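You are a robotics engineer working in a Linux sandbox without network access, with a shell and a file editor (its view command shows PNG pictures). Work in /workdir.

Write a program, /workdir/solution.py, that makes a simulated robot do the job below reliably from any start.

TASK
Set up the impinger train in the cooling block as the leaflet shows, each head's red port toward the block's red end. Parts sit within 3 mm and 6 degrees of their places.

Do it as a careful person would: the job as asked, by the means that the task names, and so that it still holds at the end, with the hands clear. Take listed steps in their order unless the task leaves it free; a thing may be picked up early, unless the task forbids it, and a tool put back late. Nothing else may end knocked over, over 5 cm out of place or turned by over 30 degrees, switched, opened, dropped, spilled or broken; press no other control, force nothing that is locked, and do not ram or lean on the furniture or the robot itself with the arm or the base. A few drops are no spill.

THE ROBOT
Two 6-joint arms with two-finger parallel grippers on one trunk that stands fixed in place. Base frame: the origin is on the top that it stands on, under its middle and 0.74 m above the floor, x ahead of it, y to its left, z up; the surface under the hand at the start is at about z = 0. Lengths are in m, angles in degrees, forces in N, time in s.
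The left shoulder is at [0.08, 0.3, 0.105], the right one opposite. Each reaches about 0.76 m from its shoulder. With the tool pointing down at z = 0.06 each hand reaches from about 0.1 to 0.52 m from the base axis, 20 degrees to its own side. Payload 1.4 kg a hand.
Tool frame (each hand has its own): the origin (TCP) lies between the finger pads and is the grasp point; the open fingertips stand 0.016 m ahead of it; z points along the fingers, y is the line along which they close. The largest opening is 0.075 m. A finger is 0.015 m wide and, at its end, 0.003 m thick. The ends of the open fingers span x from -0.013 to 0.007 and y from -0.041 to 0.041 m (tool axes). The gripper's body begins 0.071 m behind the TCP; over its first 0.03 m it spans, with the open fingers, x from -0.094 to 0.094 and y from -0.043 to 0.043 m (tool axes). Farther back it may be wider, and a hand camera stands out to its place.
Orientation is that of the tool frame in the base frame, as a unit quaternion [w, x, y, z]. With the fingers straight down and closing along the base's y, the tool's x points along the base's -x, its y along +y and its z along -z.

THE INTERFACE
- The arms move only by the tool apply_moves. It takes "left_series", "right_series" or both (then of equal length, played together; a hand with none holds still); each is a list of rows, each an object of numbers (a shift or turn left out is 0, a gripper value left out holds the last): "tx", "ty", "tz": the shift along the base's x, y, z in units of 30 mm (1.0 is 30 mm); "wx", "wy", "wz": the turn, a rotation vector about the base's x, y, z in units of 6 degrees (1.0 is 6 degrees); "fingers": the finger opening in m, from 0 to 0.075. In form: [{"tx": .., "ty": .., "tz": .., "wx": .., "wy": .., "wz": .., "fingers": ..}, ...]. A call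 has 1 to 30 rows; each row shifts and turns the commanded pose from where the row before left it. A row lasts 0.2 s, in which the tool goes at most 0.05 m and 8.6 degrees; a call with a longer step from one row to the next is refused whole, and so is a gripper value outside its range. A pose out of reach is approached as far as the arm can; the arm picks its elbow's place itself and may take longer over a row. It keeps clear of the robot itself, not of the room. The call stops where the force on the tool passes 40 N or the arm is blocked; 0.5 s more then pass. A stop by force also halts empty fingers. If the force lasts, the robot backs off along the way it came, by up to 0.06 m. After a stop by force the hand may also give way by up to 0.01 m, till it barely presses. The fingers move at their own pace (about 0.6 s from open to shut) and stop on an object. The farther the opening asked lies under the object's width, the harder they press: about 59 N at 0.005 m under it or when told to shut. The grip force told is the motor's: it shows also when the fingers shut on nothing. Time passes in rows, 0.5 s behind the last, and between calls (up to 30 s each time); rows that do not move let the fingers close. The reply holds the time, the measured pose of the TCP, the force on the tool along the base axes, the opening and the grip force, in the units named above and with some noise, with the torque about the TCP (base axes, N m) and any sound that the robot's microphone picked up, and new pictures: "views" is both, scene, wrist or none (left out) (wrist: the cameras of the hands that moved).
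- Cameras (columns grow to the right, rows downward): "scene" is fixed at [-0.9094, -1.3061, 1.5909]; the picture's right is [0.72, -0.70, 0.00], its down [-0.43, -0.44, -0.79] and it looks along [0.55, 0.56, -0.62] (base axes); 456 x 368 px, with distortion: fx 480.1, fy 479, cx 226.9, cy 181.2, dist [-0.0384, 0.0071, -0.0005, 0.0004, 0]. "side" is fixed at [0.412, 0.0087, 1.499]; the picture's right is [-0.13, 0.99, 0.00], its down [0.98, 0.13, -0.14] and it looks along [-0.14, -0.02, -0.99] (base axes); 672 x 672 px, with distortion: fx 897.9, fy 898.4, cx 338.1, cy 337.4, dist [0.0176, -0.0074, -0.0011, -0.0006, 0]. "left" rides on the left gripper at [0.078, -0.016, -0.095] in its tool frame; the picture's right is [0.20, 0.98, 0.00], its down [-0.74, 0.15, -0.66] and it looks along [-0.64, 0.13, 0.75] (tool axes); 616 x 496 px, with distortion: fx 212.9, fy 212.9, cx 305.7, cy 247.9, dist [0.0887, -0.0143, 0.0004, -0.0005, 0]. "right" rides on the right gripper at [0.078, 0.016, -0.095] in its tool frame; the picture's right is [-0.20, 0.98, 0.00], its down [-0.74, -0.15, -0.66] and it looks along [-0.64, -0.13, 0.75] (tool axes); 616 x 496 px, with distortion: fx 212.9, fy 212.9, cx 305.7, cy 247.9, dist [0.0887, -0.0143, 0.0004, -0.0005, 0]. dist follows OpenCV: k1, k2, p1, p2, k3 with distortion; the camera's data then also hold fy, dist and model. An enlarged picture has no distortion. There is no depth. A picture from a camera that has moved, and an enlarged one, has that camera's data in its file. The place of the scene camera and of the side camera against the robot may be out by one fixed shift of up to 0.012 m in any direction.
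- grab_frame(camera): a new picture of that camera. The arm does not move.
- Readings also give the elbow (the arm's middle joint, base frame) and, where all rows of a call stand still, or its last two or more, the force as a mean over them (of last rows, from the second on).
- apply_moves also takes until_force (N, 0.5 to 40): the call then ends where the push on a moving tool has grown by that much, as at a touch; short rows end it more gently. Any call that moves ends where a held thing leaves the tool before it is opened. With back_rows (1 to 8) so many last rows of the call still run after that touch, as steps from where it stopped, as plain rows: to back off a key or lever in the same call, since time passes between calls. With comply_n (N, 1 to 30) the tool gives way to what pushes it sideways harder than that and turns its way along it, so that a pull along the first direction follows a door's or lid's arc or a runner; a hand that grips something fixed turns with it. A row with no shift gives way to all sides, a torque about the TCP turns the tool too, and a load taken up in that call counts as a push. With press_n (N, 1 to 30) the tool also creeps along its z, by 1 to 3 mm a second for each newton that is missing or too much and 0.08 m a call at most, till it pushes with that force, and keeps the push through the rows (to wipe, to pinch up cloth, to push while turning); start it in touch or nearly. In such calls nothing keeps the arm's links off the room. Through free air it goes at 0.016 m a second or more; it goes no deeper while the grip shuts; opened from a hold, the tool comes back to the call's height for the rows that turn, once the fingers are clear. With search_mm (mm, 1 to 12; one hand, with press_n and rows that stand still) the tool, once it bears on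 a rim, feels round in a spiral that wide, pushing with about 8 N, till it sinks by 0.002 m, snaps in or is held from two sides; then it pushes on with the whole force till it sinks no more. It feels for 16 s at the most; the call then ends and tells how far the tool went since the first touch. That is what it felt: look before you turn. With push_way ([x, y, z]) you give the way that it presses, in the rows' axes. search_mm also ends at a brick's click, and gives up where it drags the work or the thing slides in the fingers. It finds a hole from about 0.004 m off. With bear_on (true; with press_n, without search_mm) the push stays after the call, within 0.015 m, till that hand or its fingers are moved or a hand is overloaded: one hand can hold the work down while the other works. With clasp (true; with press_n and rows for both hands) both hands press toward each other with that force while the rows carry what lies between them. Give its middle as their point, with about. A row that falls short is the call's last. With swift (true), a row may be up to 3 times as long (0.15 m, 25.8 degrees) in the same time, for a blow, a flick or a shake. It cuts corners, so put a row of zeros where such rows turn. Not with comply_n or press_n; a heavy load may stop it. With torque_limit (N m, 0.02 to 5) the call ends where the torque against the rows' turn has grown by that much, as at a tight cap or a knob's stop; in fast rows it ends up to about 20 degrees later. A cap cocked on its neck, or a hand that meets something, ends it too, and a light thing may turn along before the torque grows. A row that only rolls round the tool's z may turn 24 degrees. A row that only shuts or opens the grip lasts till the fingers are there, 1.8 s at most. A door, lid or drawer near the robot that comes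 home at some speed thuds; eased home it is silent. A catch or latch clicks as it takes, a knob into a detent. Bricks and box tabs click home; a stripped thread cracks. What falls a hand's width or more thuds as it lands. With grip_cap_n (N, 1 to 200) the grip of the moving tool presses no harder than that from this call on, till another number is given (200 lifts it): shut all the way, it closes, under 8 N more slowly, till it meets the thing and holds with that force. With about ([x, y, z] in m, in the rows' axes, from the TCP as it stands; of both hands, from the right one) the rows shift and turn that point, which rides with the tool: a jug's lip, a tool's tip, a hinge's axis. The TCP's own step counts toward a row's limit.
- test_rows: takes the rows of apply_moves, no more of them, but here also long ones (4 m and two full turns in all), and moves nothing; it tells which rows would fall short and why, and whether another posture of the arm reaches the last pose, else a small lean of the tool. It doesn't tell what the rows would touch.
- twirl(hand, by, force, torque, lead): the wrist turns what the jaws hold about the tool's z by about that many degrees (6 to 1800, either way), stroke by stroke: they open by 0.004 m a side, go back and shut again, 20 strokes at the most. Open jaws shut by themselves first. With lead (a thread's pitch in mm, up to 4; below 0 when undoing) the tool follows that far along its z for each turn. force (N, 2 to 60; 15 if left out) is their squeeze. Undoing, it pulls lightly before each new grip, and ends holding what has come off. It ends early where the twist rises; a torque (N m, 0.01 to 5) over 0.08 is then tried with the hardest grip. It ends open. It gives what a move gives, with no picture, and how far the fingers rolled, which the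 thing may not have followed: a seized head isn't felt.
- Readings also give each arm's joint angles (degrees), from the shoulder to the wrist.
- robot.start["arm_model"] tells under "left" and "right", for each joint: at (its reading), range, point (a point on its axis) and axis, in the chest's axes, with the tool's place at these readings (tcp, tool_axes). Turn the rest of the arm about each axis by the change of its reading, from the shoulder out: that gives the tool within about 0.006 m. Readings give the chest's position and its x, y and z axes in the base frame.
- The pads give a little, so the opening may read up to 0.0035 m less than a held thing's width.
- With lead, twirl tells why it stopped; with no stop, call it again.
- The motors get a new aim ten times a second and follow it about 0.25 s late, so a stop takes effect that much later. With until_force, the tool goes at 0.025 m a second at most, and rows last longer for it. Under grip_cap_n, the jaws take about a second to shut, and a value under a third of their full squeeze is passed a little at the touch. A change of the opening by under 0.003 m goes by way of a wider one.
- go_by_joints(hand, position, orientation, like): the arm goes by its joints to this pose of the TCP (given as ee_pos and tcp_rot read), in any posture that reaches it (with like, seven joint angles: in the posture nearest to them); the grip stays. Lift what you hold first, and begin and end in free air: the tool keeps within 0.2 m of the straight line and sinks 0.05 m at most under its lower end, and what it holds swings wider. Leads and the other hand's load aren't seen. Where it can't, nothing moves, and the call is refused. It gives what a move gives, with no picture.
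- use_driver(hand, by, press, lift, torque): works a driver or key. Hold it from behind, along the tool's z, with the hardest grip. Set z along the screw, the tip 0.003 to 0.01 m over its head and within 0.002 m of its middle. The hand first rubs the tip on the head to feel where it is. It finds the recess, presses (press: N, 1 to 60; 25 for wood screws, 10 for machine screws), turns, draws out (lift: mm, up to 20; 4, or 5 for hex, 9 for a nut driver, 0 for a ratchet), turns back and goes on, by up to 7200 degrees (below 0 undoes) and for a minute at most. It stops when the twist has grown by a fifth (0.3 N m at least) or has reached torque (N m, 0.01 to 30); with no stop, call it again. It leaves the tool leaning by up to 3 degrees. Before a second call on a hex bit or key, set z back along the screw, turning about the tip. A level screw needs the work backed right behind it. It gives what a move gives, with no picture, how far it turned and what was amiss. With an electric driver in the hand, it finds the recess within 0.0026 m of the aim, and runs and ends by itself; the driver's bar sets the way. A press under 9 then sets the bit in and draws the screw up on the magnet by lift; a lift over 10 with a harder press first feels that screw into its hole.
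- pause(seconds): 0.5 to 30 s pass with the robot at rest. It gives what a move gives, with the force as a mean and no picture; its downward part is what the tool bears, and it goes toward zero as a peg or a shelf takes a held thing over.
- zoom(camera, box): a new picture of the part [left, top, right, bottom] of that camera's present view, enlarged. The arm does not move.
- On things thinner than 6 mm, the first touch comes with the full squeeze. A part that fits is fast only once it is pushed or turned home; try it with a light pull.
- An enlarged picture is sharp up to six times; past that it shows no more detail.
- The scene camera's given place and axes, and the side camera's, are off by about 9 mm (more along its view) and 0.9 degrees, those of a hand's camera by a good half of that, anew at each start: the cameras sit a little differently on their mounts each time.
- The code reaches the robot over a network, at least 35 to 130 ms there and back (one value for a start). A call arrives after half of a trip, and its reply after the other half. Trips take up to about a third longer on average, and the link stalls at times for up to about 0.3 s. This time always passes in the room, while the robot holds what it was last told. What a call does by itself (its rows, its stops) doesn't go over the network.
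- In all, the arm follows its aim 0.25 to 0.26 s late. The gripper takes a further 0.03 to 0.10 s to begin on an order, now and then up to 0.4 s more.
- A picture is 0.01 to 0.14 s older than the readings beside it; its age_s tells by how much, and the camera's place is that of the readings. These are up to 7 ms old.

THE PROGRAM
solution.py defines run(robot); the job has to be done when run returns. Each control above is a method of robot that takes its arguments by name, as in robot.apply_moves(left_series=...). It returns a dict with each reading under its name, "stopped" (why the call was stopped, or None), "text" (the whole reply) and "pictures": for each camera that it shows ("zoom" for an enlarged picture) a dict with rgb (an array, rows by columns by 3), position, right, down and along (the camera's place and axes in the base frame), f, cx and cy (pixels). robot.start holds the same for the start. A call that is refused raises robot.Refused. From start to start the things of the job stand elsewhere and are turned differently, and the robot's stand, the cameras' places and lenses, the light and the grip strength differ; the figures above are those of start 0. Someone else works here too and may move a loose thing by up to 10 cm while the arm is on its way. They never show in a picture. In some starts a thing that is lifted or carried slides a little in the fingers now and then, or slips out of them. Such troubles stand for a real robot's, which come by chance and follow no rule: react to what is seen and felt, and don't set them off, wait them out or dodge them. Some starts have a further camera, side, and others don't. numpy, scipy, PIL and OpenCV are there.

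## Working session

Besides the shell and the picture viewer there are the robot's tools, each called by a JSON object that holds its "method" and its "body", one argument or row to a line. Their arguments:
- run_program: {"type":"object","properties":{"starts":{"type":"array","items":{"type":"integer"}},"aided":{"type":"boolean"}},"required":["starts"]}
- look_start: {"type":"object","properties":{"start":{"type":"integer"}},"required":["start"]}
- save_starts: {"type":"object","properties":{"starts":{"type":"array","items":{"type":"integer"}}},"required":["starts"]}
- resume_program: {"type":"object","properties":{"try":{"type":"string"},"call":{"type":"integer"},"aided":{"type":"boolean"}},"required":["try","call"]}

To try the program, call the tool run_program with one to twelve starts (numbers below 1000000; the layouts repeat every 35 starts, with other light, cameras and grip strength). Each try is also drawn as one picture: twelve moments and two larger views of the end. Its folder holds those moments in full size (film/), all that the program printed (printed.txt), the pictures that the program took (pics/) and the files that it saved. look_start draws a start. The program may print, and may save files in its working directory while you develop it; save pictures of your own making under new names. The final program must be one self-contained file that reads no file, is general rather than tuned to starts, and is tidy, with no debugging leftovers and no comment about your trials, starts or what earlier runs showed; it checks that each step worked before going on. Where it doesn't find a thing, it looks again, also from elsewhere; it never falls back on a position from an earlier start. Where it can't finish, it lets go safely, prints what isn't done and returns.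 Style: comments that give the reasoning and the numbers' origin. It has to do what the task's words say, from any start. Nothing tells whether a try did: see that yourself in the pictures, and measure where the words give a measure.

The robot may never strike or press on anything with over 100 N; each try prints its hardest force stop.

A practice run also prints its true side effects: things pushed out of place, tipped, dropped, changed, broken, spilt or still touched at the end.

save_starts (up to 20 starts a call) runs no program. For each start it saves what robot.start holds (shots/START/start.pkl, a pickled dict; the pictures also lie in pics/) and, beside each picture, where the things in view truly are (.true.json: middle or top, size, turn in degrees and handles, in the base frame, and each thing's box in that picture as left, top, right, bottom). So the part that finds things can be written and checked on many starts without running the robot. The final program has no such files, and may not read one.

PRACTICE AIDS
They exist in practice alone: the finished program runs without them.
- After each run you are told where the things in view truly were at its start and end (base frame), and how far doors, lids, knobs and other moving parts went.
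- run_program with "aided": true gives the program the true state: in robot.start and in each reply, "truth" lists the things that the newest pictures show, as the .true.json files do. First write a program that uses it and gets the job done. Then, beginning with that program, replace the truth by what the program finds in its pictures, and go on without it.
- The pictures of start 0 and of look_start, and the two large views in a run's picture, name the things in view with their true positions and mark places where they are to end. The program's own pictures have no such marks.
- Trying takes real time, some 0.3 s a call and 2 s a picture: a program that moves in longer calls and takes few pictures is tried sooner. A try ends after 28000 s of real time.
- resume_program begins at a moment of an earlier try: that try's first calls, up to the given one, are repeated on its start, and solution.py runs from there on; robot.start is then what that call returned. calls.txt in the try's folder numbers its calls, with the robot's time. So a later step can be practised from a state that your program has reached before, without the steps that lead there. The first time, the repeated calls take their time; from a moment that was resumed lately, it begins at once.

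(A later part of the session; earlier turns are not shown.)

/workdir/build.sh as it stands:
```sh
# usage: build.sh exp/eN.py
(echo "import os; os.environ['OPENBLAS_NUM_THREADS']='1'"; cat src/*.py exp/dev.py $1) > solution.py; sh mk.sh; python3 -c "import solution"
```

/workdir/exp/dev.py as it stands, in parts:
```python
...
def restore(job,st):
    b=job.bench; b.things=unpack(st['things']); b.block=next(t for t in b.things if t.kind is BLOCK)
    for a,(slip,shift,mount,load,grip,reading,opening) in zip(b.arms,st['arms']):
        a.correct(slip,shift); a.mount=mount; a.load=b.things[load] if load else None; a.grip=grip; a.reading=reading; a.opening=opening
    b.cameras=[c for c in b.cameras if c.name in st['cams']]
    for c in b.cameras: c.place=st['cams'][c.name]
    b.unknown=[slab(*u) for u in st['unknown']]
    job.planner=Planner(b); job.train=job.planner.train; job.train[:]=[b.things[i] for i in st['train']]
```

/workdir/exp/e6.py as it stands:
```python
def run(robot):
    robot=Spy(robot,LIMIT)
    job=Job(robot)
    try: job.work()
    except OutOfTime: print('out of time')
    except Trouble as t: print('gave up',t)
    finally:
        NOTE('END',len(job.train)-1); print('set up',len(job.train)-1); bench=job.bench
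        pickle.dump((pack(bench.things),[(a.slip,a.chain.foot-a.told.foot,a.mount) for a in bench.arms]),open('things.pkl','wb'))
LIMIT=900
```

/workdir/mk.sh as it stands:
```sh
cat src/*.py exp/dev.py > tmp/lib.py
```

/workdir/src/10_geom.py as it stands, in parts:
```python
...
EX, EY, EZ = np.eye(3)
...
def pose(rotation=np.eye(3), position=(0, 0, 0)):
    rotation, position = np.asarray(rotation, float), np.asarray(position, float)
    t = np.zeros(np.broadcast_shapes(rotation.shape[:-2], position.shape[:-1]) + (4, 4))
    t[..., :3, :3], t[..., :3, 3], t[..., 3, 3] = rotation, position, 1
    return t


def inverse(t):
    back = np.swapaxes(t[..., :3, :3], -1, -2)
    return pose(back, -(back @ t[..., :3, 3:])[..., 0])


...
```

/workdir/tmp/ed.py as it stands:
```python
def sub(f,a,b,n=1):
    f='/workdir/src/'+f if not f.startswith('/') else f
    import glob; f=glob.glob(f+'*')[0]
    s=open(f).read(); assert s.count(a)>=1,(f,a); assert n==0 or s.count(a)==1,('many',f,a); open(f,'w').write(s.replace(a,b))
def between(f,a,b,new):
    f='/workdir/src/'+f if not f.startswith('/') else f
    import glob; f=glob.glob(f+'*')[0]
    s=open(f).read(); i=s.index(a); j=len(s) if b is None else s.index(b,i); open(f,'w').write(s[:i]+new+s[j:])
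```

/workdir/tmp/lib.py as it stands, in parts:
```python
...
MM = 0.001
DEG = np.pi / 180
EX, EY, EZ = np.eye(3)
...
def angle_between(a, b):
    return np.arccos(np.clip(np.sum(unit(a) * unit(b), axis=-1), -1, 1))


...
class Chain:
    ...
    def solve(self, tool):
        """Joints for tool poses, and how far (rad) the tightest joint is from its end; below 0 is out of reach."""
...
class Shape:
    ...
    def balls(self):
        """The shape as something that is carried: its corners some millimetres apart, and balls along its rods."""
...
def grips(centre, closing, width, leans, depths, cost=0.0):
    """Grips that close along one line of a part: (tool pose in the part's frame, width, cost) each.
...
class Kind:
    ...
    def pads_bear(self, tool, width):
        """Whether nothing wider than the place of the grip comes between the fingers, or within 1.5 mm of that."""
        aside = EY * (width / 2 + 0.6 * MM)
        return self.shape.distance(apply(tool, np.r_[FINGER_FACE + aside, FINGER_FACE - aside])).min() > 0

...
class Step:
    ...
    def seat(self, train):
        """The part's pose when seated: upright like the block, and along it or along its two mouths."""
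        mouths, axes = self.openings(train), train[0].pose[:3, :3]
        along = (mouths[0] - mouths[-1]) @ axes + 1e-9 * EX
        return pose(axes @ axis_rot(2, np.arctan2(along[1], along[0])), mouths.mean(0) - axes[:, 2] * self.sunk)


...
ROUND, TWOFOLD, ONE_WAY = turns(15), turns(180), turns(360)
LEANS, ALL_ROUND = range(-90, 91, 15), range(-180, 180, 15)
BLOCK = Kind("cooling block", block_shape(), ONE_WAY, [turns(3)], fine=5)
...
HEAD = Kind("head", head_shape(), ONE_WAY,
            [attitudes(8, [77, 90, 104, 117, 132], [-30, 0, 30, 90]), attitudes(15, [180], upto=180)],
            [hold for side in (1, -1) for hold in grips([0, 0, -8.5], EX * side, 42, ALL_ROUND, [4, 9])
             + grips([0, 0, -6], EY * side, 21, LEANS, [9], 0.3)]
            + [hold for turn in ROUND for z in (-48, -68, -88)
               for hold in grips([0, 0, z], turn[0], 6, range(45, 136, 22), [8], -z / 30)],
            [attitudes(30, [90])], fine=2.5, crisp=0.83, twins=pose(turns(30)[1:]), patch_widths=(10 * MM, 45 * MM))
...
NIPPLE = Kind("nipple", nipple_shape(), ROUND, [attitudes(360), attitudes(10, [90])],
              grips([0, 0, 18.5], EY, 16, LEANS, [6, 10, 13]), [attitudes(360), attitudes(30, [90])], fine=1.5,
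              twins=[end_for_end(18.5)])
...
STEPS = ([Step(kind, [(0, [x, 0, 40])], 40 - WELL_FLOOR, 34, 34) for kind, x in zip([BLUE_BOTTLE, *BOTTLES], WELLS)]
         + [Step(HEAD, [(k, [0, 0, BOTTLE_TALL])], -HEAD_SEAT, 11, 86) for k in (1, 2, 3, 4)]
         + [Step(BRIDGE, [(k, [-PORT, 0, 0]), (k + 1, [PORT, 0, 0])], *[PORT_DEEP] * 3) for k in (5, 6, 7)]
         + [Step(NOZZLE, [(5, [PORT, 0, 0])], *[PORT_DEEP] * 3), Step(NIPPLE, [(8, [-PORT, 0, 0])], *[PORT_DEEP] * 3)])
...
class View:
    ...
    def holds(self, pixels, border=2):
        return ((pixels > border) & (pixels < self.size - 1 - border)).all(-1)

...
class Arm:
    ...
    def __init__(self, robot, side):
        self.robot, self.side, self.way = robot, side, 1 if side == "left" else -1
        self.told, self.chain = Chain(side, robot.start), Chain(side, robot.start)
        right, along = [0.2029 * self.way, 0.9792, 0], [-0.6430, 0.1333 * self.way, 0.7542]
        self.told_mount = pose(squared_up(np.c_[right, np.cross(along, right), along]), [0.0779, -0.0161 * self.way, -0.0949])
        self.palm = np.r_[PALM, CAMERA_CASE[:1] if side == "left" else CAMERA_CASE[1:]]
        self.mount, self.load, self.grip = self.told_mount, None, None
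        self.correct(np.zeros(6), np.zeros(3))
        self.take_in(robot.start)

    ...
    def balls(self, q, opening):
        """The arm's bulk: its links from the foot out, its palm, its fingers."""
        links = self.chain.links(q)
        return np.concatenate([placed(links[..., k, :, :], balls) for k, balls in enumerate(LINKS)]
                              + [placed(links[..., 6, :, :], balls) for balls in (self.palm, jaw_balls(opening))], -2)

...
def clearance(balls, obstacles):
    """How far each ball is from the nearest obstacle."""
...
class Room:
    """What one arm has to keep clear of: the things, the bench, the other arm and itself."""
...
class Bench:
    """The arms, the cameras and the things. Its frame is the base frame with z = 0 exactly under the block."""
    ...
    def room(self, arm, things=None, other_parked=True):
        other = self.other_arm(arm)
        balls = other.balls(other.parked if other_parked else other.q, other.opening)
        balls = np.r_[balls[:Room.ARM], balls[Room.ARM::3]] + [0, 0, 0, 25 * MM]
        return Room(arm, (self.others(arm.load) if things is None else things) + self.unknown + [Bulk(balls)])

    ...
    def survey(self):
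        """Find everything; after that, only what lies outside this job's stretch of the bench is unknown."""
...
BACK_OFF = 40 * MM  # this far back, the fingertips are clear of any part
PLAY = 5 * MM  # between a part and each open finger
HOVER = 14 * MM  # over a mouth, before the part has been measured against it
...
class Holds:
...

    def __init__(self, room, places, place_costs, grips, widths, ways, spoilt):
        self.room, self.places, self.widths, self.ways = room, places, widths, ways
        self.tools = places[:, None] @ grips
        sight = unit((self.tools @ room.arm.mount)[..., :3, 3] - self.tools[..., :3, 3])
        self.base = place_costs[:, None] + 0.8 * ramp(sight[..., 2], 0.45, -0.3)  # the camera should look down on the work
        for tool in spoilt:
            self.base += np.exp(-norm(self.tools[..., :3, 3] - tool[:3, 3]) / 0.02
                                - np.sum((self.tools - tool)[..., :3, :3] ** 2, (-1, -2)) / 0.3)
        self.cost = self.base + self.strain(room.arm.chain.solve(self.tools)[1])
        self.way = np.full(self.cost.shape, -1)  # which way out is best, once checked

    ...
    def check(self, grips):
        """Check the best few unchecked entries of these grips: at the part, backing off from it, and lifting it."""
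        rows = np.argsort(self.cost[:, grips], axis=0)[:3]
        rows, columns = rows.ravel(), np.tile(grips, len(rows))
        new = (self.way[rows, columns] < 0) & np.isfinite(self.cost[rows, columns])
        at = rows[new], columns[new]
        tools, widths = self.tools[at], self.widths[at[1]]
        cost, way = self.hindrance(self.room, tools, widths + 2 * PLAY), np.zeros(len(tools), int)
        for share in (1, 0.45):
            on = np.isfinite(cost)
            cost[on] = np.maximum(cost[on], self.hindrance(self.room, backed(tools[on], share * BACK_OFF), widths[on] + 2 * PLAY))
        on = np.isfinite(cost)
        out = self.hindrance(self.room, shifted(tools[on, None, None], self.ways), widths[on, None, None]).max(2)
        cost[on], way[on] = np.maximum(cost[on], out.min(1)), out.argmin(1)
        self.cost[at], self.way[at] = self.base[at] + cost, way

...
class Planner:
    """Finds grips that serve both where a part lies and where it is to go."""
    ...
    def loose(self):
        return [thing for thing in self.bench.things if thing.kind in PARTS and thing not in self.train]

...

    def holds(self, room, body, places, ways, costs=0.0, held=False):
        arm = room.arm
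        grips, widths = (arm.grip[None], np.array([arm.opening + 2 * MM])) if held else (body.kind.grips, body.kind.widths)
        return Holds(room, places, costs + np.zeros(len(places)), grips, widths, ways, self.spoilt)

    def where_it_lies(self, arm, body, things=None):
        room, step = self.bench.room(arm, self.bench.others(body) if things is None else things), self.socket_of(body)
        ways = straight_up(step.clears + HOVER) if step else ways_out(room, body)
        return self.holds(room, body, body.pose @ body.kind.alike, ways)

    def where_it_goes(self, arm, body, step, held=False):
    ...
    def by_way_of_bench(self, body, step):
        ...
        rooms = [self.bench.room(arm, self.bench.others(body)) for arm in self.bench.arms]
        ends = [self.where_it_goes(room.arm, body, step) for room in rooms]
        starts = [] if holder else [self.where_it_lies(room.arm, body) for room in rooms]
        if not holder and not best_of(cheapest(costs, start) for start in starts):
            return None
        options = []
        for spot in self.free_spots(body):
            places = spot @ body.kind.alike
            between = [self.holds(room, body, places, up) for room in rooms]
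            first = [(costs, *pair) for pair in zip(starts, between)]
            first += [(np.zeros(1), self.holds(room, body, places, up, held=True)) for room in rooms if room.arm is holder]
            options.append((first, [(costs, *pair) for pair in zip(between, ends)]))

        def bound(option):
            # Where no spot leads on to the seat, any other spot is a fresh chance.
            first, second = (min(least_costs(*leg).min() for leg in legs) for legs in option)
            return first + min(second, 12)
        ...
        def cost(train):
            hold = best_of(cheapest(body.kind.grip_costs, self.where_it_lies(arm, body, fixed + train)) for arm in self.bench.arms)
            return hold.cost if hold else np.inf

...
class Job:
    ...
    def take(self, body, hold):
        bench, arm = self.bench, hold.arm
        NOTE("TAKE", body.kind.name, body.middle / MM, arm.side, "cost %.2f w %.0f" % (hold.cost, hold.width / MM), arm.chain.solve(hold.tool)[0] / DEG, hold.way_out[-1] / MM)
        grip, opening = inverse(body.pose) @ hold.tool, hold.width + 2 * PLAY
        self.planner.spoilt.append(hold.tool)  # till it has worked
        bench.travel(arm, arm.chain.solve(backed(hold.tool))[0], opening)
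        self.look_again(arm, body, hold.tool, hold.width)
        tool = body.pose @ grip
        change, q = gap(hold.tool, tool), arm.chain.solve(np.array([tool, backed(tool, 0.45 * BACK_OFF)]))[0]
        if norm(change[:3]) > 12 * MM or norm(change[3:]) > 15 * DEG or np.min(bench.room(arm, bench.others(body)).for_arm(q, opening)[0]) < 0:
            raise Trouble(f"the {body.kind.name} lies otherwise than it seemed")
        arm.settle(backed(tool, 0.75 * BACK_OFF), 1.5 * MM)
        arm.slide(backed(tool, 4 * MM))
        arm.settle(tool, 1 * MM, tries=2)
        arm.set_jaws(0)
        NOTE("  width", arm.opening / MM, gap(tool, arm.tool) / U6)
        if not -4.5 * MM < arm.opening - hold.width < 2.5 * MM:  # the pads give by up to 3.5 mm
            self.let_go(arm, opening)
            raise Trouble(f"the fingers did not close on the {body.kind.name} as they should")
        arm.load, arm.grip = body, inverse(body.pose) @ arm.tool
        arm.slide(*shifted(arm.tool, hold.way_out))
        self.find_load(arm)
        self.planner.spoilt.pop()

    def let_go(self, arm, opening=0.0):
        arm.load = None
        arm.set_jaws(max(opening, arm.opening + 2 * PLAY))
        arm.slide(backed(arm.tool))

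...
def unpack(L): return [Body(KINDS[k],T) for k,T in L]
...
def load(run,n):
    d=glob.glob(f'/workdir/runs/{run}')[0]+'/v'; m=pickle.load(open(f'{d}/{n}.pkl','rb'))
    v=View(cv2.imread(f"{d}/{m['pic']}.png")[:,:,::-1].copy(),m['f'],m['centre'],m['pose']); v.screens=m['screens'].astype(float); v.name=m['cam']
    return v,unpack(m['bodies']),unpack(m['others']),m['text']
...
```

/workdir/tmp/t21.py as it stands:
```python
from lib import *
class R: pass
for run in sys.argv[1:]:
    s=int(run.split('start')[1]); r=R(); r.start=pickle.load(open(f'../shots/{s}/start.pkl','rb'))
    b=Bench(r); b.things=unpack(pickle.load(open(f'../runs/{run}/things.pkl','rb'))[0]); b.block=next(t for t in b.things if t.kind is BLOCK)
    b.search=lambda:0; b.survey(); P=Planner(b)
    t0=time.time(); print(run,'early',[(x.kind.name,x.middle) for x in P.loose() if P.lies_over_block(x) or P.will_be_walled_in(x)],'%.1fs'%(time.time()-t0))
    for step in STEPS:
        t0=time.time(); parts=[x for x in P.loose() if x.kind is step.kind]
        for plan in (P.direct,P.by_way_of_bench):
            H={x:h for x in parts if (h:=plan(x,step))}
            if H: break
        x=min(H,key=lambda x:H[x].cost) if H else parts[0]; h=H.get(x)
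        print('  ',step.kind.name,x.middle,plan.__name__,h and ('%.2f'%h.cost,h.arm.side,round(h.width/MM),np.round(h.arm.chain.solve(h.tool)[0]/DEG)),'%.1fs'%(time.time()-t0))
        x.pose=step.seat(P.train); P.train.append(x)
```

```bash
cd /workdir/tmp; cat > pl.py <<'E'
from lib import *
class R: pass
def planner(run):
    s=int(run.split('start')[1]); r=R(); r.start=pickle.load(open(f'../shots/{s%35}/start.pkl','rb'))
    b=Bench(r); b.things=unpack(pickle.load(open(f'../runs/{run}/things.pkl','rb'))[0]); b.block=next(t for t in b.things if t.kind is BLOCK)
    b.search=lambda:0; b.survey(); return Planner(b)
def full(H):
    ik=np.isfinite(H.cost).sum()
    for _ in range(9):
        H2=H.cost.copy(); done=H.way>=0; H.cost[done]=np.inf; H.check(np.arange(H.cost.shape[1])); H.cost[done]=H2[done]
    return ik
def gname(kind,g):
    G=kind.grips[g]; return '%d:%d'%(round(kind.widths[g]/MM),round(angle_between(G[:3,2],-EZ)/DEG))
def report(H,kind,tag):
    ik=full(H); c=H.cost.min(0); d={}
    for g in np.flatnonzero(np.isfinite(c)): d[gname(kind,g)]=min(d.get(gname(kind,g),99),c[g])
    print(tag,H.room.arm.side,'ik',ik,'ok',np.isfinite(H.cost).sum(),' '.join('%s=%.1f'%kv for kv in sorted(d.items())))
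def why(room,tool,opening):
    q,reach=room.arm.chain.solve(tool); balls=room.arm.balls(q,opening)[4:]
    o=[(getattr(getattr(t,'kind',0),'name','arm'),round(clearance(balls,[t]).min()/MM,1),int(clearance(balls,[t]).argmin())+4) for t in room.obstacles]
    return np.round(q/DEG),round(reach/DEG),[x for x in o if x[1]<10],round((balls[:,2]-balls[:,3]).min()/MM,1)
E
cat > t22.py <<'E'
from pl import *
P=planner('010_start9'); b=P.bench
for step in STEPS[:4]:
    x=[x for x in P.loose() if x.kind is step.kind][0]; x.pose=step.seat(P.train); P.train.append(x)
heads=[x for x in P.loose() if x.kind is HEAD]
for x in heads:
    H=P.where_it_lies(b.arms[1],x); report(H,HEAD,str(x.middle)); print(H.ways[:,-1]/MM)
for st in STEPS[4:]:
  x=[x for x in P.loose() if x.kind is st.kind][0]
  for a in b.arms: report(P.where_it_goes(a,x,st),st.kind,st.kind.name)
print(Room.ARM,len(b.arms[0].palm))
E
python3 t22.py
```

```text
[ 0.16 -0.37  0.02] right ik 67 ok 0 
[[ 0.  0. 60.]]
[ 0.38 -0.61  0.02] right ik 73 ok 0 
[[ 0.  0. 60.]]
[ 0.52 -0.52  0.02] right ik 72 ok 2 6:111=2.0 6:133=1.9
[[  0.     0.    60.  ]
 [ 90.     0.    60.  ]
 [-45.    77.94  60.  ]]
[ 0.31 -0.6   0.02] right ik 77 ok 26 42:105=1.1 42:120=1.7 42:135=2.0 6:111=0.0 6:133=0.3 6:89=1.3
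[[ 0.  0. 60.]]
head left ik 756 ok 124 21:75=0.9 21:90=0.8 42:45=1.7 42:60=0.7 42:75=0.9 42:90=2.9
head right ik 688 ok 162 21:75=2.3 42:30=0.2 42:45=0.4 42:60=0.7 42:75=0.8
head left ik 678 ok 38 21:75=2.6 42:60=2.0 42:75=1.0
head right ik 672 ok 146 21:75=2.3 42:30=0.1 42:45=0.4 42:60=0.7 42:75=0.8
head left ik 682 ok 16 21:75=2.6 42:60=2.9 42:75=2.2
head right ik 662 ok 142 21:75=2.4 42:30=0.1 42:45=0.4 42:60=0.7 42:75=0.9
head left ik 956 ok 0 
head right ik 664 ok 152 21:75=2.6 42:30=0.1 42:45=0.4 42:60=0.7 42:75=0.9
bridge left ik 19 ok 17 13:45=0.6 13:60=0.7 13:75=0.8 13:90=0.3 57:60=0.9 57:75=1.2 57:90=1.8
bridge right ik 38 ok 22 13:30=0.5 13:45=0.4 13:90=0.7 57:15=0.5 57:30=0.1 57:45=0.5 57:60=0.9 57:75=1.2 57:90=1.3
bridge left ik 15 ok 5 13:90=0.3 57:75=1.6
bridge right ik 29 ok 11 13:90=1.2 57:15=0.8 57:30=0.9 57:45=1.1 57:60=1.3 57:75=1.4
bridge left ik 10 ok 2 13:90=0.3
bridge right ik 12 ok 10 57:15=0.8 57:30=0.9 57:45=1.1 57:60=1.3 57:75=1.4
nozzle left ik 116 ok 45 15:90=2.2 22:45=0.4 22:60=0.7 22:75=0.8 22:90=0.8
nozzle right ik 173 ok 36 22:15=1.0 22:30=0.1 22:45=0.4 22:60=0.9 22:75=1.9
nipple left ik 35 ok 0 
nipple right ik 293 ok 6 16:15=1.6 16:30=1.7
17 29
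```

```bash
cd /workdir/tmp; cat > t22.py <<'E'
from pl import *
P=planner('010_start9'); b=P.bench
heads=[x for x in P.loose() if x.kind is HEAD]
for x in heads[:3]:
    H=P.where_it_lies(b.arms[1],x); print(x.middle,'z',x.pose[:3,2],'x',x.pose[:3,0])
    for g in np.argsort(H.cost[0]+np.abs(H.tools[0,:,2,1])*3)[:7]: print('  ',gname(HEAD,g),why(H.room,H.tools[0,g],H.widths[g]+.01))
E
python3 t22.py
```

```text
[ 0.16 -0.37  0.02] z [-0.98 -0.19  0.  ] x [-0.01  0.09  1.  ]
   21:0 (array([-135.,   62.,  135.,   72.,   34.,    5.]), 13, [('foot plate', np.float64(-10.2), 25)], np.float64(-105.7))
   21:15 (array([-138.,   44.,  142.,   66.,   32.,   -4.]), 10, [('foot plate', np.float64(-13.7), 24)], np.float64(-58.8))
   21:15 (array([-131.,   79.,  128.,   81.,   36.,   16.]), 7, [('foot plate', np.float64(-11.1), 151)], np.float64(-156.5))
   21:75 (array([-112.,  -42.,  157.,   68.,   15.,  -55.]), 5, [('foot plate', np.float64(9.6), 120)], np.float64(9.7))
   6:89 (array([ -60.,   -9.,  142.,   71.,    9., -108.]), 10, [], np.float64(7.7))
   6:67 (array([-75.,   6., 143.,  69.,  26., -94.]), 19, [('bridge', np.float64(-2.5), 33)], np.float64(5.3))
   6:89 (array([ -54.,   -8.,  140.,   70.,   11., -113.]), 5, [], np.float64(7.6))
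[ 0.38 -0.61  0.02] z [ 0.06 -1.    0.02] x [-1.   -0.06  0.01]
   6:111 (array([-38.,  28.,  92.,  46., -17., -46.]), 42, [('head stand', np.float64(-12.1), 101), ('head', np.float64(0.5), 130)], np.float64(9.8))
   6:111 (array([-42.,  34.,  83.,  48., -16., -42.]), 40, [('head stand', np.float64(0.8), 45), ('head', np.float64(3.5), 136)], np.float64(10.4))
   6:111 (array([-40.,  31.,  88.,  47., -16., -44.]), 41, [('head stand', np.float64(-6.7), 36), ('head', np.float64(-0.2), 131)], np.float64(10.1))
   42:105 (array([-47.,  45.,  62.,  60., -10., -39.]), 28, [('head stand', np.float64(-5.6), 45)], np.float64(12.1))
   42:105 (array([-47.,  46.,  63.,  60., -10., -38.]), 28, [('head stand', np.float64(-10.4), 45)], np.float64(7.3))
   6:89 (array([-44.,  44.,  66.,  70.,  -0., -42.]), 18, [('head stand', np.float64(5.2), 36), ('head', np.float64(-0.1), 134)], np.float64(11.2))
   6:89 (array([-46.,  48.,  59.,  74.,  -0., -40.]), 14, [('head', np.float64(0.6), 131)], np.float64(11.5))
[ 0.52 -0.52  0.02] z [ 0.8 -0.6 -0. ] x [-0.6  -0.8   0.02]
   6:111 (array([-25.,  49.,  58.,  53.,  -5., -10.]), 29, [('head stand', np.float64(-11.2), 21)], np.float64(8.4))
   6:111 (array([-25.,  43.,  67.,  49.,  -6., -11.]), 39, [('head stand', np.float64(-12.0), 161)], np.float64(8.5))
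   6:111 (array([-24.,  38.,  76.,  46.,  -6., -11.]), 42, [('head stand', np.float64(-11.3), 21)], np.float64(8.5))
   42:120 (array([-26.,  50.,  59.,  42.,  -7.,  -9.]), 30, [('head stand', np.float64(6.0), 21)], np.float64(4.3))
   42:120 (array([-25.,  49.,  59.,  42.,  -7.,  -9.]), 30, [('head stand', np.float64(3.9), 21)], np.float64(8.6))
   6:133 (array([-23.,  30.,  97.,  10., -10.,  -9.]), 69, [('head stand', np.float64(-13.5), 162)], np.float64(8.1))
   6:133 (array([-22.,  23., 109.,   7., -11., -10.]), 66, [('head stand', np.float64(-9.1), 158)], np.float64(8.2))
```

```bash
cd /workdir/tmp; python3 - <<'E'
from ed import *
sub('30_','''             + grips([0, 0, -6], EY * side, 21, LEANS, [9], 0.3)]
            + [hold for turn in ROUND for z in (-48, -68, -88)
               for hold in grips([0, 0, z], turn[0], 6, range(45, 136, 22), [8], -z / 30)],''','''             + grips([0, 0, -6], EY * side, 21, LEANS, [9], 0.3) + grips([0, 0, -19], EY * side, 36, ALL_ROUND, [8], 0.8)]
            + [hold for turn in ROUND for z in (-43, -54, -66, -79, -92)
               for hold in grips([0, 0, z], turn[0], 6, range(30, 151, 15), [9], -z / 50)],''')
sub('30_',"grips([0, 0, 18.5], EY, 16, LEANS, [6, 10, 13]), [","grips([0, 0, 18.5], EY, 16, ALL_ROUND, [7, 10, 13]) + grips([0, 0, 33], EY, 7.8, LEANS, [9, 12], 0.2),\n              [")
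sub('30_','''        aside = EY * (width / 2 + 0.6 * MM)
''','''        aside = EY * (width / 2 + 0.6 * MM)
''')
sub('70_','''PLAY = 5 * MM  # between a part and each open finger''','''PLAY, LEAST_PLAY = 5 * MM, 3 * MM  # between a part and each finger, before taking it and after leaving it''')
sub('70_',"widths, ways, spoilt):\n        self.room, self.places, self.widths, self.ways = room, places, widths, ways","widths, play, ways, spoilt):\n        self.room, self.places, self.widths, self.play, self.ways = room, places, widths, play, ways")
sub('70_',"widths + 2 * PLAY","widths + 2 * self.play"); sub('70_',"widths[on] + 2 * PLAY","widths[on] + 2 * self.play")
sub('70_',"costs=0.0, held=False):","costs=0.0, held=False, play=LEAST_PLAY):")
sub('70_',"grips, widths, ways, self.spoilt)","grips, widths, play, ways, self.spoilt)")
sub('70_',"body.pose @ body.kind.alike, ways)","body.pose @ body.kind.alike, ways, play=PLAY)")
sub('70_',"between = [self.holds(room, body, places, up) for","between = [self.holds(room, body, places, up, play=PLAY) for")
sub('70_',"np.array([arm.opening + 2 * MM])","np.array([arm.width])")
sub('50_',"self.mount, self.load, self.grip = self.told_mount, None, None","self.mount = self.told_mount\n        self.load, self.grip, self.width = None, None, 0  # what it holds, the tool's pose on that, and how wide it is there")
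sub('80_',"arm.load, arm.grip = body, inverse(body.pose) @ arm.tool","arm.load, arm.grip, arm.width = body, inverse(body.pose) @ arm.tool, hold.width")
sub('80_',"max(opening, arm.opening + 2 * PLAY)","opening or arm.width + 2 * LEAST_PLAY")
sub('/workdir/exp/dev.py',"a.opening=opening","a.opening=opening; a.width=opening+.002")
E
cd ..; time sh build.sh exp/e6.py; cd tmp; python3 t21.py 010_start2 010_start9 | grep -v bottle
```

```text
010_start2 early [('bridge', array([ 0.44, -0.2 ,  0.03]))] 0.6s
   head [ 0.37 -0.49  0.02] by_way_of_bench ('4.88', 'right', 6, array([-46.,  24., 102.,  52.,  33.,  20.])) 1.0s
   head [ 0.37 -0.48  0.02] by_way_of_bench ('2.99', 'right', 6, array([-46.,  30.,  95.,  54.,  37.,  20.])) 0.7s
   head [ 0.38 -0.36  0.02] by_way_of_bench None 0.4s
   head [ 0.32 -0.35  0.01] by_way_of_bench None 0.1s
   bridge [0.13 0.06 0.02] direct ('0.72', 'right', 13, array([72., 21., 99., 57., 30., 83.])) 0.1s
   bridge [0.31 0.13 0.02] direct ('0.88', 'left', 13, array([-24., -12., 142.,  14., -26., -30.])) 0.1s
   bridge [ 0.44 -0.2   0.03] by_way_of_bench None 0.1s
   nozzle [ 0.17 -0.07  0.02] direct ('1.35', 'left', 22, array([-73.,  10., 113.,  28.,   1.,   3.])) 0.1s
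   nipple [ 0.34 -0.09  0.02] by_way_of_bench None 0.9s
010_start9 early [('bridge', array([ 0.47, -0.21,  0.02]))] 0.6s
   head [ 0.16 -0.37  0.02] by_way_of_bench None 0.7s
   head [ 0.38 -0.61  0.02] by_way_of_bench None 0.4s
   head [ 0.52 -0.52  0.02] by_way_of_bench None 0.3s
   head [ 0.31 -0.6   0.02] by_way_of_bench None 0.1s
   bridge [ 0.14 -0.12  0.03] direct ('0.76', 'right', 13, array([103., -29., 155.,  48., -29., 104.])) 0.1s
   bridge [ 0.12 -0.48  0.03] direct ('2.83', 'right', 57, array([-71., -17., 138.,  57.,  14.,  79.])) 0.0s
   bridge [ 0.47 -0.21  0.02] by_way_of_bench None 0.0s
   nozzle [0.31 0.03 0.02] direct ('1.36', 'right', 22, array([ 49.,  21., 100.,  37.,  19.,  40.])) 0.1s
   nipple [0.22 0.03 0.02] direct ('2.04', 'right', 8, array([ 65.,  19., 100.,  53., -13., -58.])) 0.1s
real	0m1.183s
user	0m1.045s
sys	0m0.085s
```

{"method": "run_program", "body": {
  "starts": [0,4]
}}

```text
start 0: the program crashed; ended at 0 s after 0 calls; force stops 0; side effects: none; picture: runs/011_start0/film.png
truly, at the start (base frame, m): impinger bottle middle [0.506, 0.276, 0.053], turned -14.0 degrees; impinger bottle middle [0.16, 0.198, 0.053], turned -142.0 degrees; impinger bottle middle [0.269, 0.201, 0.053], turned 123.0 degrees; impinger bottle middle [0.116, 0.079, 0.053], turned 127.0 degrees; impinger head middle [0.169, -0.102, 0.018], turned -139.0 degrees; impinger head middle [0.589, -0.339, 0.018], turned 66.0 degrees; impinger head middle [0.347, -0.185, 0.031], turned 50.0 degrees; impinger head middle [0.487, -0.013, 0.018], turned 7.0 degrees; bridge tube middle [0.428, 0.129, 0.024], turned -139.0 degrees; bridge tube middle [0.337, 0.161, 0.024], turned 145.0 degrees; bridge tube middle [0.31, -0.03, 0.024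], turned 99.0 degrees; inlet nozzle middle [0.12, -0.19, 0.021], turned 171.0 degrees; outlet nipple middle [0.479, 0.106, 0.021], turned -79.0 degrees; head stand middle [0.411, -0.326, 0.048], turned 13.0 degrees; display board middle [0.367, 0.575, 0.007], turned -90.0 degrees; cell block middle [0.265, 0.585, 0.011], turned -90.0 degrees
truly, at the end (base frame, m): impinger bottle middle [0.506, 0.276, 0.053], turned -14.0 degrees; impinger bottle middle [0.16, 0.198, 0.053], turned -142.0 degrees; impinger bottle middle [0.269, 0.201, 0.053], turned 123.0 degrees; impinger bottle middle [0.116, 0.079, 0.053], turned 127.0 degrees; impinger head middle [0.169, -0.102, 0.018], turned -139.0 degrees; impinger head middle [0.589, -0.339, 0.018], turned 66.0 degrees; impinger head middle [0.347, -0.185, 0.031], turned 50.0 degrees; impinger head middle [0.487, -0.013, 0.018], turned 7.0 degrees; bridge tube middle [0.428, 0.129, 0.024], turned -139.0 degrees; bridge tube middle [0.337, 0.161, 0.024], turned 145.0 degrees; bridge tube middle [0.31, -0.03, 0.024], turned 99.0 degrees; inlet nozzle middle [0.12, -0.19, 0.021], turned 171.0 degrees; outlet nipple middle [0.479, 0.106, 0.021], turned -79.0 degrees; head stand middle [0.411, -0.326, 0.048], turned 13.0 degrees; display board middle [0.367, 0.575, 0.007], turned -90.0 degrees; cell block middle [0.265, 0.585, 0.011], turned -90.0 degrees
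set up -1
Traceback (most recent call last):
  File "solution.py", line 2236, in run
    try: job.work()
         ~~~~~~~~^^
  File "solution.py", line 2134, in work
    self.bench.calibrate()
    ~~~~~~~~~~~~~~~~~~~~^^
  File "solution.py", line 1479, in calibrate
    arm.slide(nudged(arm.tool, np.r_[EZ * 0.06 - outward * 0.03, np.cross(outward, EZ) * 0.2]), 20 * MM)
    ~~~~~~~~~^^^^^^^^^^^^^^^^^^^^^^^^^^^^^^^^^^^^^^^^^^^^^^^^^^^^^^^^^^^^^^^^^^^^^^^^^^^^^^^^^^^^^^^^^^^
  File "solution.py", line 1202, in slide
    step = gap(start, target)
  File "solution.py", line 79, in gap
    return np.r_[b[:3, 3] - a[:3, 3], rotvec(b[:3, :3] @ a[:3, :3].T)]
                 ~^^^^^^^
TypeError: 'float' object is not subscriptable

start 4: the program crashed; ended at 0 s after 0 calls; force stops 0; side effects: none; picture: runs/011_start4/film.png
truly, at the start (base frame, m): impinger bottle middle [0.456, 0.433, 0.053], turned -168.0 degrees; impinger bottle middle [0.361, 0.455, 0.053], turned -15.0 degrees; impinger bottle middle [0.118, 0.499, 0.053], turned -93.0 degrees; impinger bottle middle [0.307, 0.159, 0.053], turned 36.0 degrees; impinger head middle [0.501, -0.077, 0.018], turned -160.0 degrees; impinger head middle [0.388, -0.003, 0.018], turned -52.0 degrees; impinger head middle [0.292, -0.028, 0.018], turned -142.0 degrees; impinger head middle [0.173, 0.112, 0.018], turned 23.0 degrees; bridge tube middle [0.332, 0.412, 0.024], turned -2.0 degrees; bridge tube middle [0.228, 0.417, 0.024], turned -170.0 degrees; bridge tube middle [0.283, 0.053, 0.024], turned -94.0 degrees; inlet nozzle middle [0.132, 0.279, 0.021], turned 95.0 degrees; outlet nipple middle [0.321, 0.035, 0.021], turned -7.0 degrees; battery cell middle [0.247, 0.785, 0.016], turned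 -90.0 degrees; cell block middle [0.265, 0.785, 0.011], turned -90.0 degrees; battery cell middle [0.283, 0.785, 0.016], turned 90.0 degrees
truly, at the end (base frame, m): impinger bottle middle [0.456, 0.433, 0.053], turned -168.0 degrees; impinger bottle middle [0.361, 0.455, 0.053], turned -15.0 degrees; impinger bottle middle [0.118, 0.499, 0.053], turned -93.0 degrees; impinger bottle middle [0.307, 0.159, 0.053], turned 36.0 degrees; impinger head middle [0.501, -0.077, 0.018], turned -160.0 degrees; impinger head middle [0.388, -0.003, 0.018], turned -52.0 degrees; impinger head middle [0.292, -0.028, 0.018], turned -142.0 degrees; impinger head middle [0.173, 0.112, 0.018], turned 23.0 degrees; bridge tube middle [0.332, 0.412, 0.024], turned -2.0 degrees; bridge tube middle [0.228, 0.417, 0.024], turned -170.0 degrees; bridge tube middle [0.283, 0.053, 0.024], turned -94.0 degrees; inlet nozzle middle [0.132, 0.279, 0.021], turned 95.0 degrees; outlet nipple middle [0.321, 0.035, 0.021], turned -7.0 degrees; battery cell middle [0.247, 0.785, 0.016], turned -90.0 degrees; cell block middle [0.265, 0.785, 0.011], turned -90.0 degrees; battery cell middle [0.283, 0.785, 0.016], turned 90.0 degrees
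set up -1
Traceback (most recent call last):
  File "solution.py", line 2236, in run
    try: job.work()
         ~~~~~~~~^^
  File "solution.py", line 2134, in work
    self.bench.calibrate()
    ~~~~~~~~~~~~~~~~~~~~^^
  File "solution.py", line 1479, in calibrate
    arm.slide(nudged(arm.tool, np.r_[EZ * 0.06 - outward * 0.03, np.cross(outward, EZ) * 0.2]), 20 * MM)
    ~~~~~~~~~^^^^^^^^^^^^^^^^^^^^^^^^^^^^^^^^^^^^^^^^^^^^^^^^^^^^^^^^^^^^^^^^^^^^^^^^^^^^^^^^^^^^^^^^^^^
  File "solution.py", line 1202, in slide
    step = gap(start, target)
  File "solution.py", line 79, in gap
    return np.r_[b[:3, 3] - a[:3, 3], rotvec(b[:3, :3] @ a[:3, :3].T)]
                 ~^^^^^^^
TypeError: 'float' object is not subscriptable
```

```bash
cd /workdir && ls && wc -l src/*.py exp/*.py && cat build.sh && cat exp/e6.py && cat exp/dev.py
```

```text
build.sh
exp
mk.sh
pics
runs
shots
solution.py
src
start0
tmp
   167 src/10_geom.py
   240 src/20_shape.py
   210 src/30_things.py
    60 src/35_body.py
   214 src/40_fit.py
   170 src/45_search.py
   157 src/50_arm.py
   121 src/55_room.py
   359 src/60_bench.py
   220 src/70_plan.py
   231 src/80_job.py
    59 exp/base.py
    15 exp/calib.py
    82 exp/dev.py
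    11 exp/e1.py
    37 exp/e2.py
    20 exp/e3.py
    13 exp/e4.py
    10 exp/e5.py
    10 exp/e6.py
    56 exp/models.py
  2462 total
# usage: build.sh exp/eN.py
(echo "import os; os.environ['OPENBLAS_NUM_THREADS']='1'"; cat src/*.py exp/dev.py $1) > solution.py; sh mk.sh; python3 -c "import solution"
def run(robot):
    robot=Spy(robot,LIMIT)
    job=Job(robot)
    try: job.work()
    except OutOfTime: print('out of time')
    except Trouble as t: print('gave up',t)
    finally:
        NOTE('END',len(job.train)-1); print('set up',len(job.train)-1); bench=job.bench
        pickle.dump((pack(bench.things),[(a.slip,a.chain.foot-a.told.foot,a.mount) for a in bench.arms]),open('things.pkl','wb'))
LIMIT=900

import pickle,time,json,glob,sys,os
np.set_printoptions(precision=2,suppress=True,linewidth=170)
U6=np.r_[[MM]*3,[DEG]*3]
def mont(ims,cols):
    h=max(i.shape[0] for i in ims);w=max(i.shape[1] for i in ims)
    o=np.zeros(((len(ims)+cols-1)//cols*h,cols*w,3),np.uint8)
    for k,i in enumerate(ims): o[k//cols*h:k//cols*h+i.shape[0],k%cols*w:k%cols*w+i.shape[1]]=i
    return o
def mkview(p): 
    T=pose(np.array([p['right'],p['down'],p['along']]).T,p['position']); u,_,vt=np.linalg.svd(T[:3,:3]); T[:3,:3]=u@vt
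    return View(p['rgb'],p['f'],[p['cx'],p['cy']],T)
def overlay(view,bodies,size=None,crop=None,others=(),text=None,balls=False):
    lo,hi=np.zeros(2),view.size*1.
    if crop is not None:
        uv=view.project(np.concatenate([b.corners for b in crop])); uv=np.clip(uv,0,view.size); c=(uv.min(0)+uv.max(0))/2; h=(uv.max(0)-uv.min(0)).max()*.58+4; lo,hi=c-h,c+h
    k=1 if size is None else size/(hi-lo).max()
    im=cv2.warpAffine(view.level(0),np.array([[k,0,-lo[0]*k],[0,k,-lo[1]*k]]),tuple(int(x+.5) for x in (hi-lo)*k),flags=cv2.INTER_CUBIC)[:,:,::-1].copy()
    for b in bodies:
        e=Edges(b,view,list(bodies)+list(others),.001)
        if e.count:
            for p,a in zip((e.pixels-lo)*k,e.agreement()): cv2.circle(im,tuple(int(x*16) for x in p),12,(0,255,0) if a>.4 else (255,0,255),-1,cv2.LINE_AA,4)
    if balls:
        g=np.stack(np.meshgrid(np.arange(0,im.shape[1],2),np.arange(0,im.shape[0],2)),-1)
        m=view.blocked(view.eye+3*view.rays(g.reshape(-1,2)/k+lo)).reshape(g.shape[:2]).astype('u1')
        cv2.drawContours(im,[c*2 for c in cv2.findContours(m,cv2.RETR_LIST,cv2.CHAIN_APPROX_NONE)[0]],-1,(0,255,255))
    if text: cv2.putText(im,text,(3,14),0,.45,(0,0,0),3); cv2.putText(im,text,(3,14),0,.45,(0,255,255),1)
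    return im
def undist(p):
    K=np.array([[p['f'],0,p['cx']],[0,p['fy'],p['cy']],[0,0,1]]); K2=K.copy(); K2[1,1]=p['f']
    return mkview({**p,'rgb':cv2.undistort(p['rgb'],K,np.array(p['dist']),None,K2)})
DEV=dict(n=0,robot=None,t0=time.time(),dir='.',t=0,keep=True)
def NOTE(*a):
    with open(DEV['dir']+'/note.txt','a') as f:
        print('%4.0f %4.0f %3.0f c%d'%(DEV['t'],time.time()-DEV['t0'],time.process_time(),DEV.get('calls',0)),*[('%.2f'%x if isinstance(x,float) else x) for x in a],file=f)
KINDS={k.name:k for k in globals().values() if isinstance(k,Kind)}
def pack(bodies): return [(b.kind.name,b.pose) for b in bodies]
def unpack(L): return [Body(KINDS[k],T) for k,T in L]
def SHOW(view,bodies,text='',others=()):
    DEV['n']+=1; n=DEV['n']; d=DEV['dir']+'/v'; os.makedirs(d,exist_ok=True)
    if not hasattr(view,'saved'): view.saved=n; cv2.imwrite(f'{d}/{n}.png',view.level(0)[:,:,::-1],[cv2.IMWRITE_PNG_COMPRESSION,1])
    pickle.dump(dict(pic=view.saved,f=view.f,centre=view.centre,pose=view.pose,screens=view.screens.astype('f4'),cam=view.camera.name,bodies=pack(bodies),others=pack([o for o in others if o not in bodies]),text=text),open(f'{d}/{n}.pkl','wb'))
    return f'#{n}'
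def load(run,n):
    d=glob.glob(f'/workdir/runs/{run}')[0]+'/v'; m=pickle.load(open(f'{d}/{n}.pkl','rb'))
    v=View(cv2.imread(f"{d}/{m['pic']}.png")[:,:,::-1].copy(),m['f'],m['centre'],m['pose']); v.screens=m['screens'].astype(float); v.name=m['cam']
    return v,unpack(m['bodies']),unpack(m['others']),m['text']
def watchdog(seconds):
    import threading,traceback
    main=threading.current_thread().ident
    def bite():
        print('WATCHDOG'); traceback.print_stack(sys._current_frames()[main],file=sys.stdout); sys.stdout.flush(); os._exit(1)
    t=threading.Timer(seconds,bite); t.daemon=True; t.start()
class OutOfTime(BaseException): pass
class Spy:
    """logs every call; ends the run cleanly when real time is up"""
    def __init__(s,robot,limit): s.r=robot; s.start=robot.start; s.Refused=robot.Refused; s.limit=limit; s.f=open('moves.pkl','wb'); watchdog(limit+120); cv2.setNumThreads(1)
    def __getattr__(s,name):
        def call(**kw):
            if time.time()-DEV['t0']>s.limit: raise OutOfTime()
            r=getattr(s.r,name)(**kw); DEV['t']=r.get('t',DEV['t']); DEV['calls']=DEV.get('calls',0)+1; DEV['last']=r
            pickle.dump((name,kw,{k:v for k,v in r.items() if k!='pictures'}),s.f); s.f.flush()
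            return r
        return call
def SAVE(job):
    b=job.bench
    with open(DEV['dir']+'/states.pkl','ab') as f:
        pickle.dump(dict(call=DEV.get('calls',0),things=pack(b.things),train=[b.things.index(t) for t in job.train],arms=[(a.slip,a.chain.foot-a.told.foot,a.mount,a.load and b.things.index(a.load),a.grip,a.reading,a.opening) for a in b.arms],cams={c.name:c.place for c in b.cameras},unknown=[(u.shape.low,u.shape.high) for u in b.unknown]),f)
def records(path):
    out=[]
    with open(glob.glob(path)[0],'rb') as f:
        try:
            while True: out.append(pickle.load(f))
        except (EOFError,pickle.UnpicklingError): return out
def restore(job,st):
    b=job.bench; b.things=unpack(st['things']); b.block=next(t for t in b.things if t.kind is BLOCK)
    for a,(slip,shift,mount,load,grip,reading,opening) in zip(b.arms,st['arms']):
        a.correct(slip,shift); a.mount=mount; a.load=b.things[load] if load else None; a.grip=grip; a.reading=reading; a.opening=opening; a.width=opening+.002
    b.cameras=[c for c in b.cameras if c.name in st['cams']]
    for c in b.cameras: c.place=st['cams'][c.name]
    b.unknown=[slab(*u) for u in st['unknown']]
    job.planner=Planner(b); job.train=job.planner.train; job.train[:]=[b.things[i] for i in st['train']]
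```

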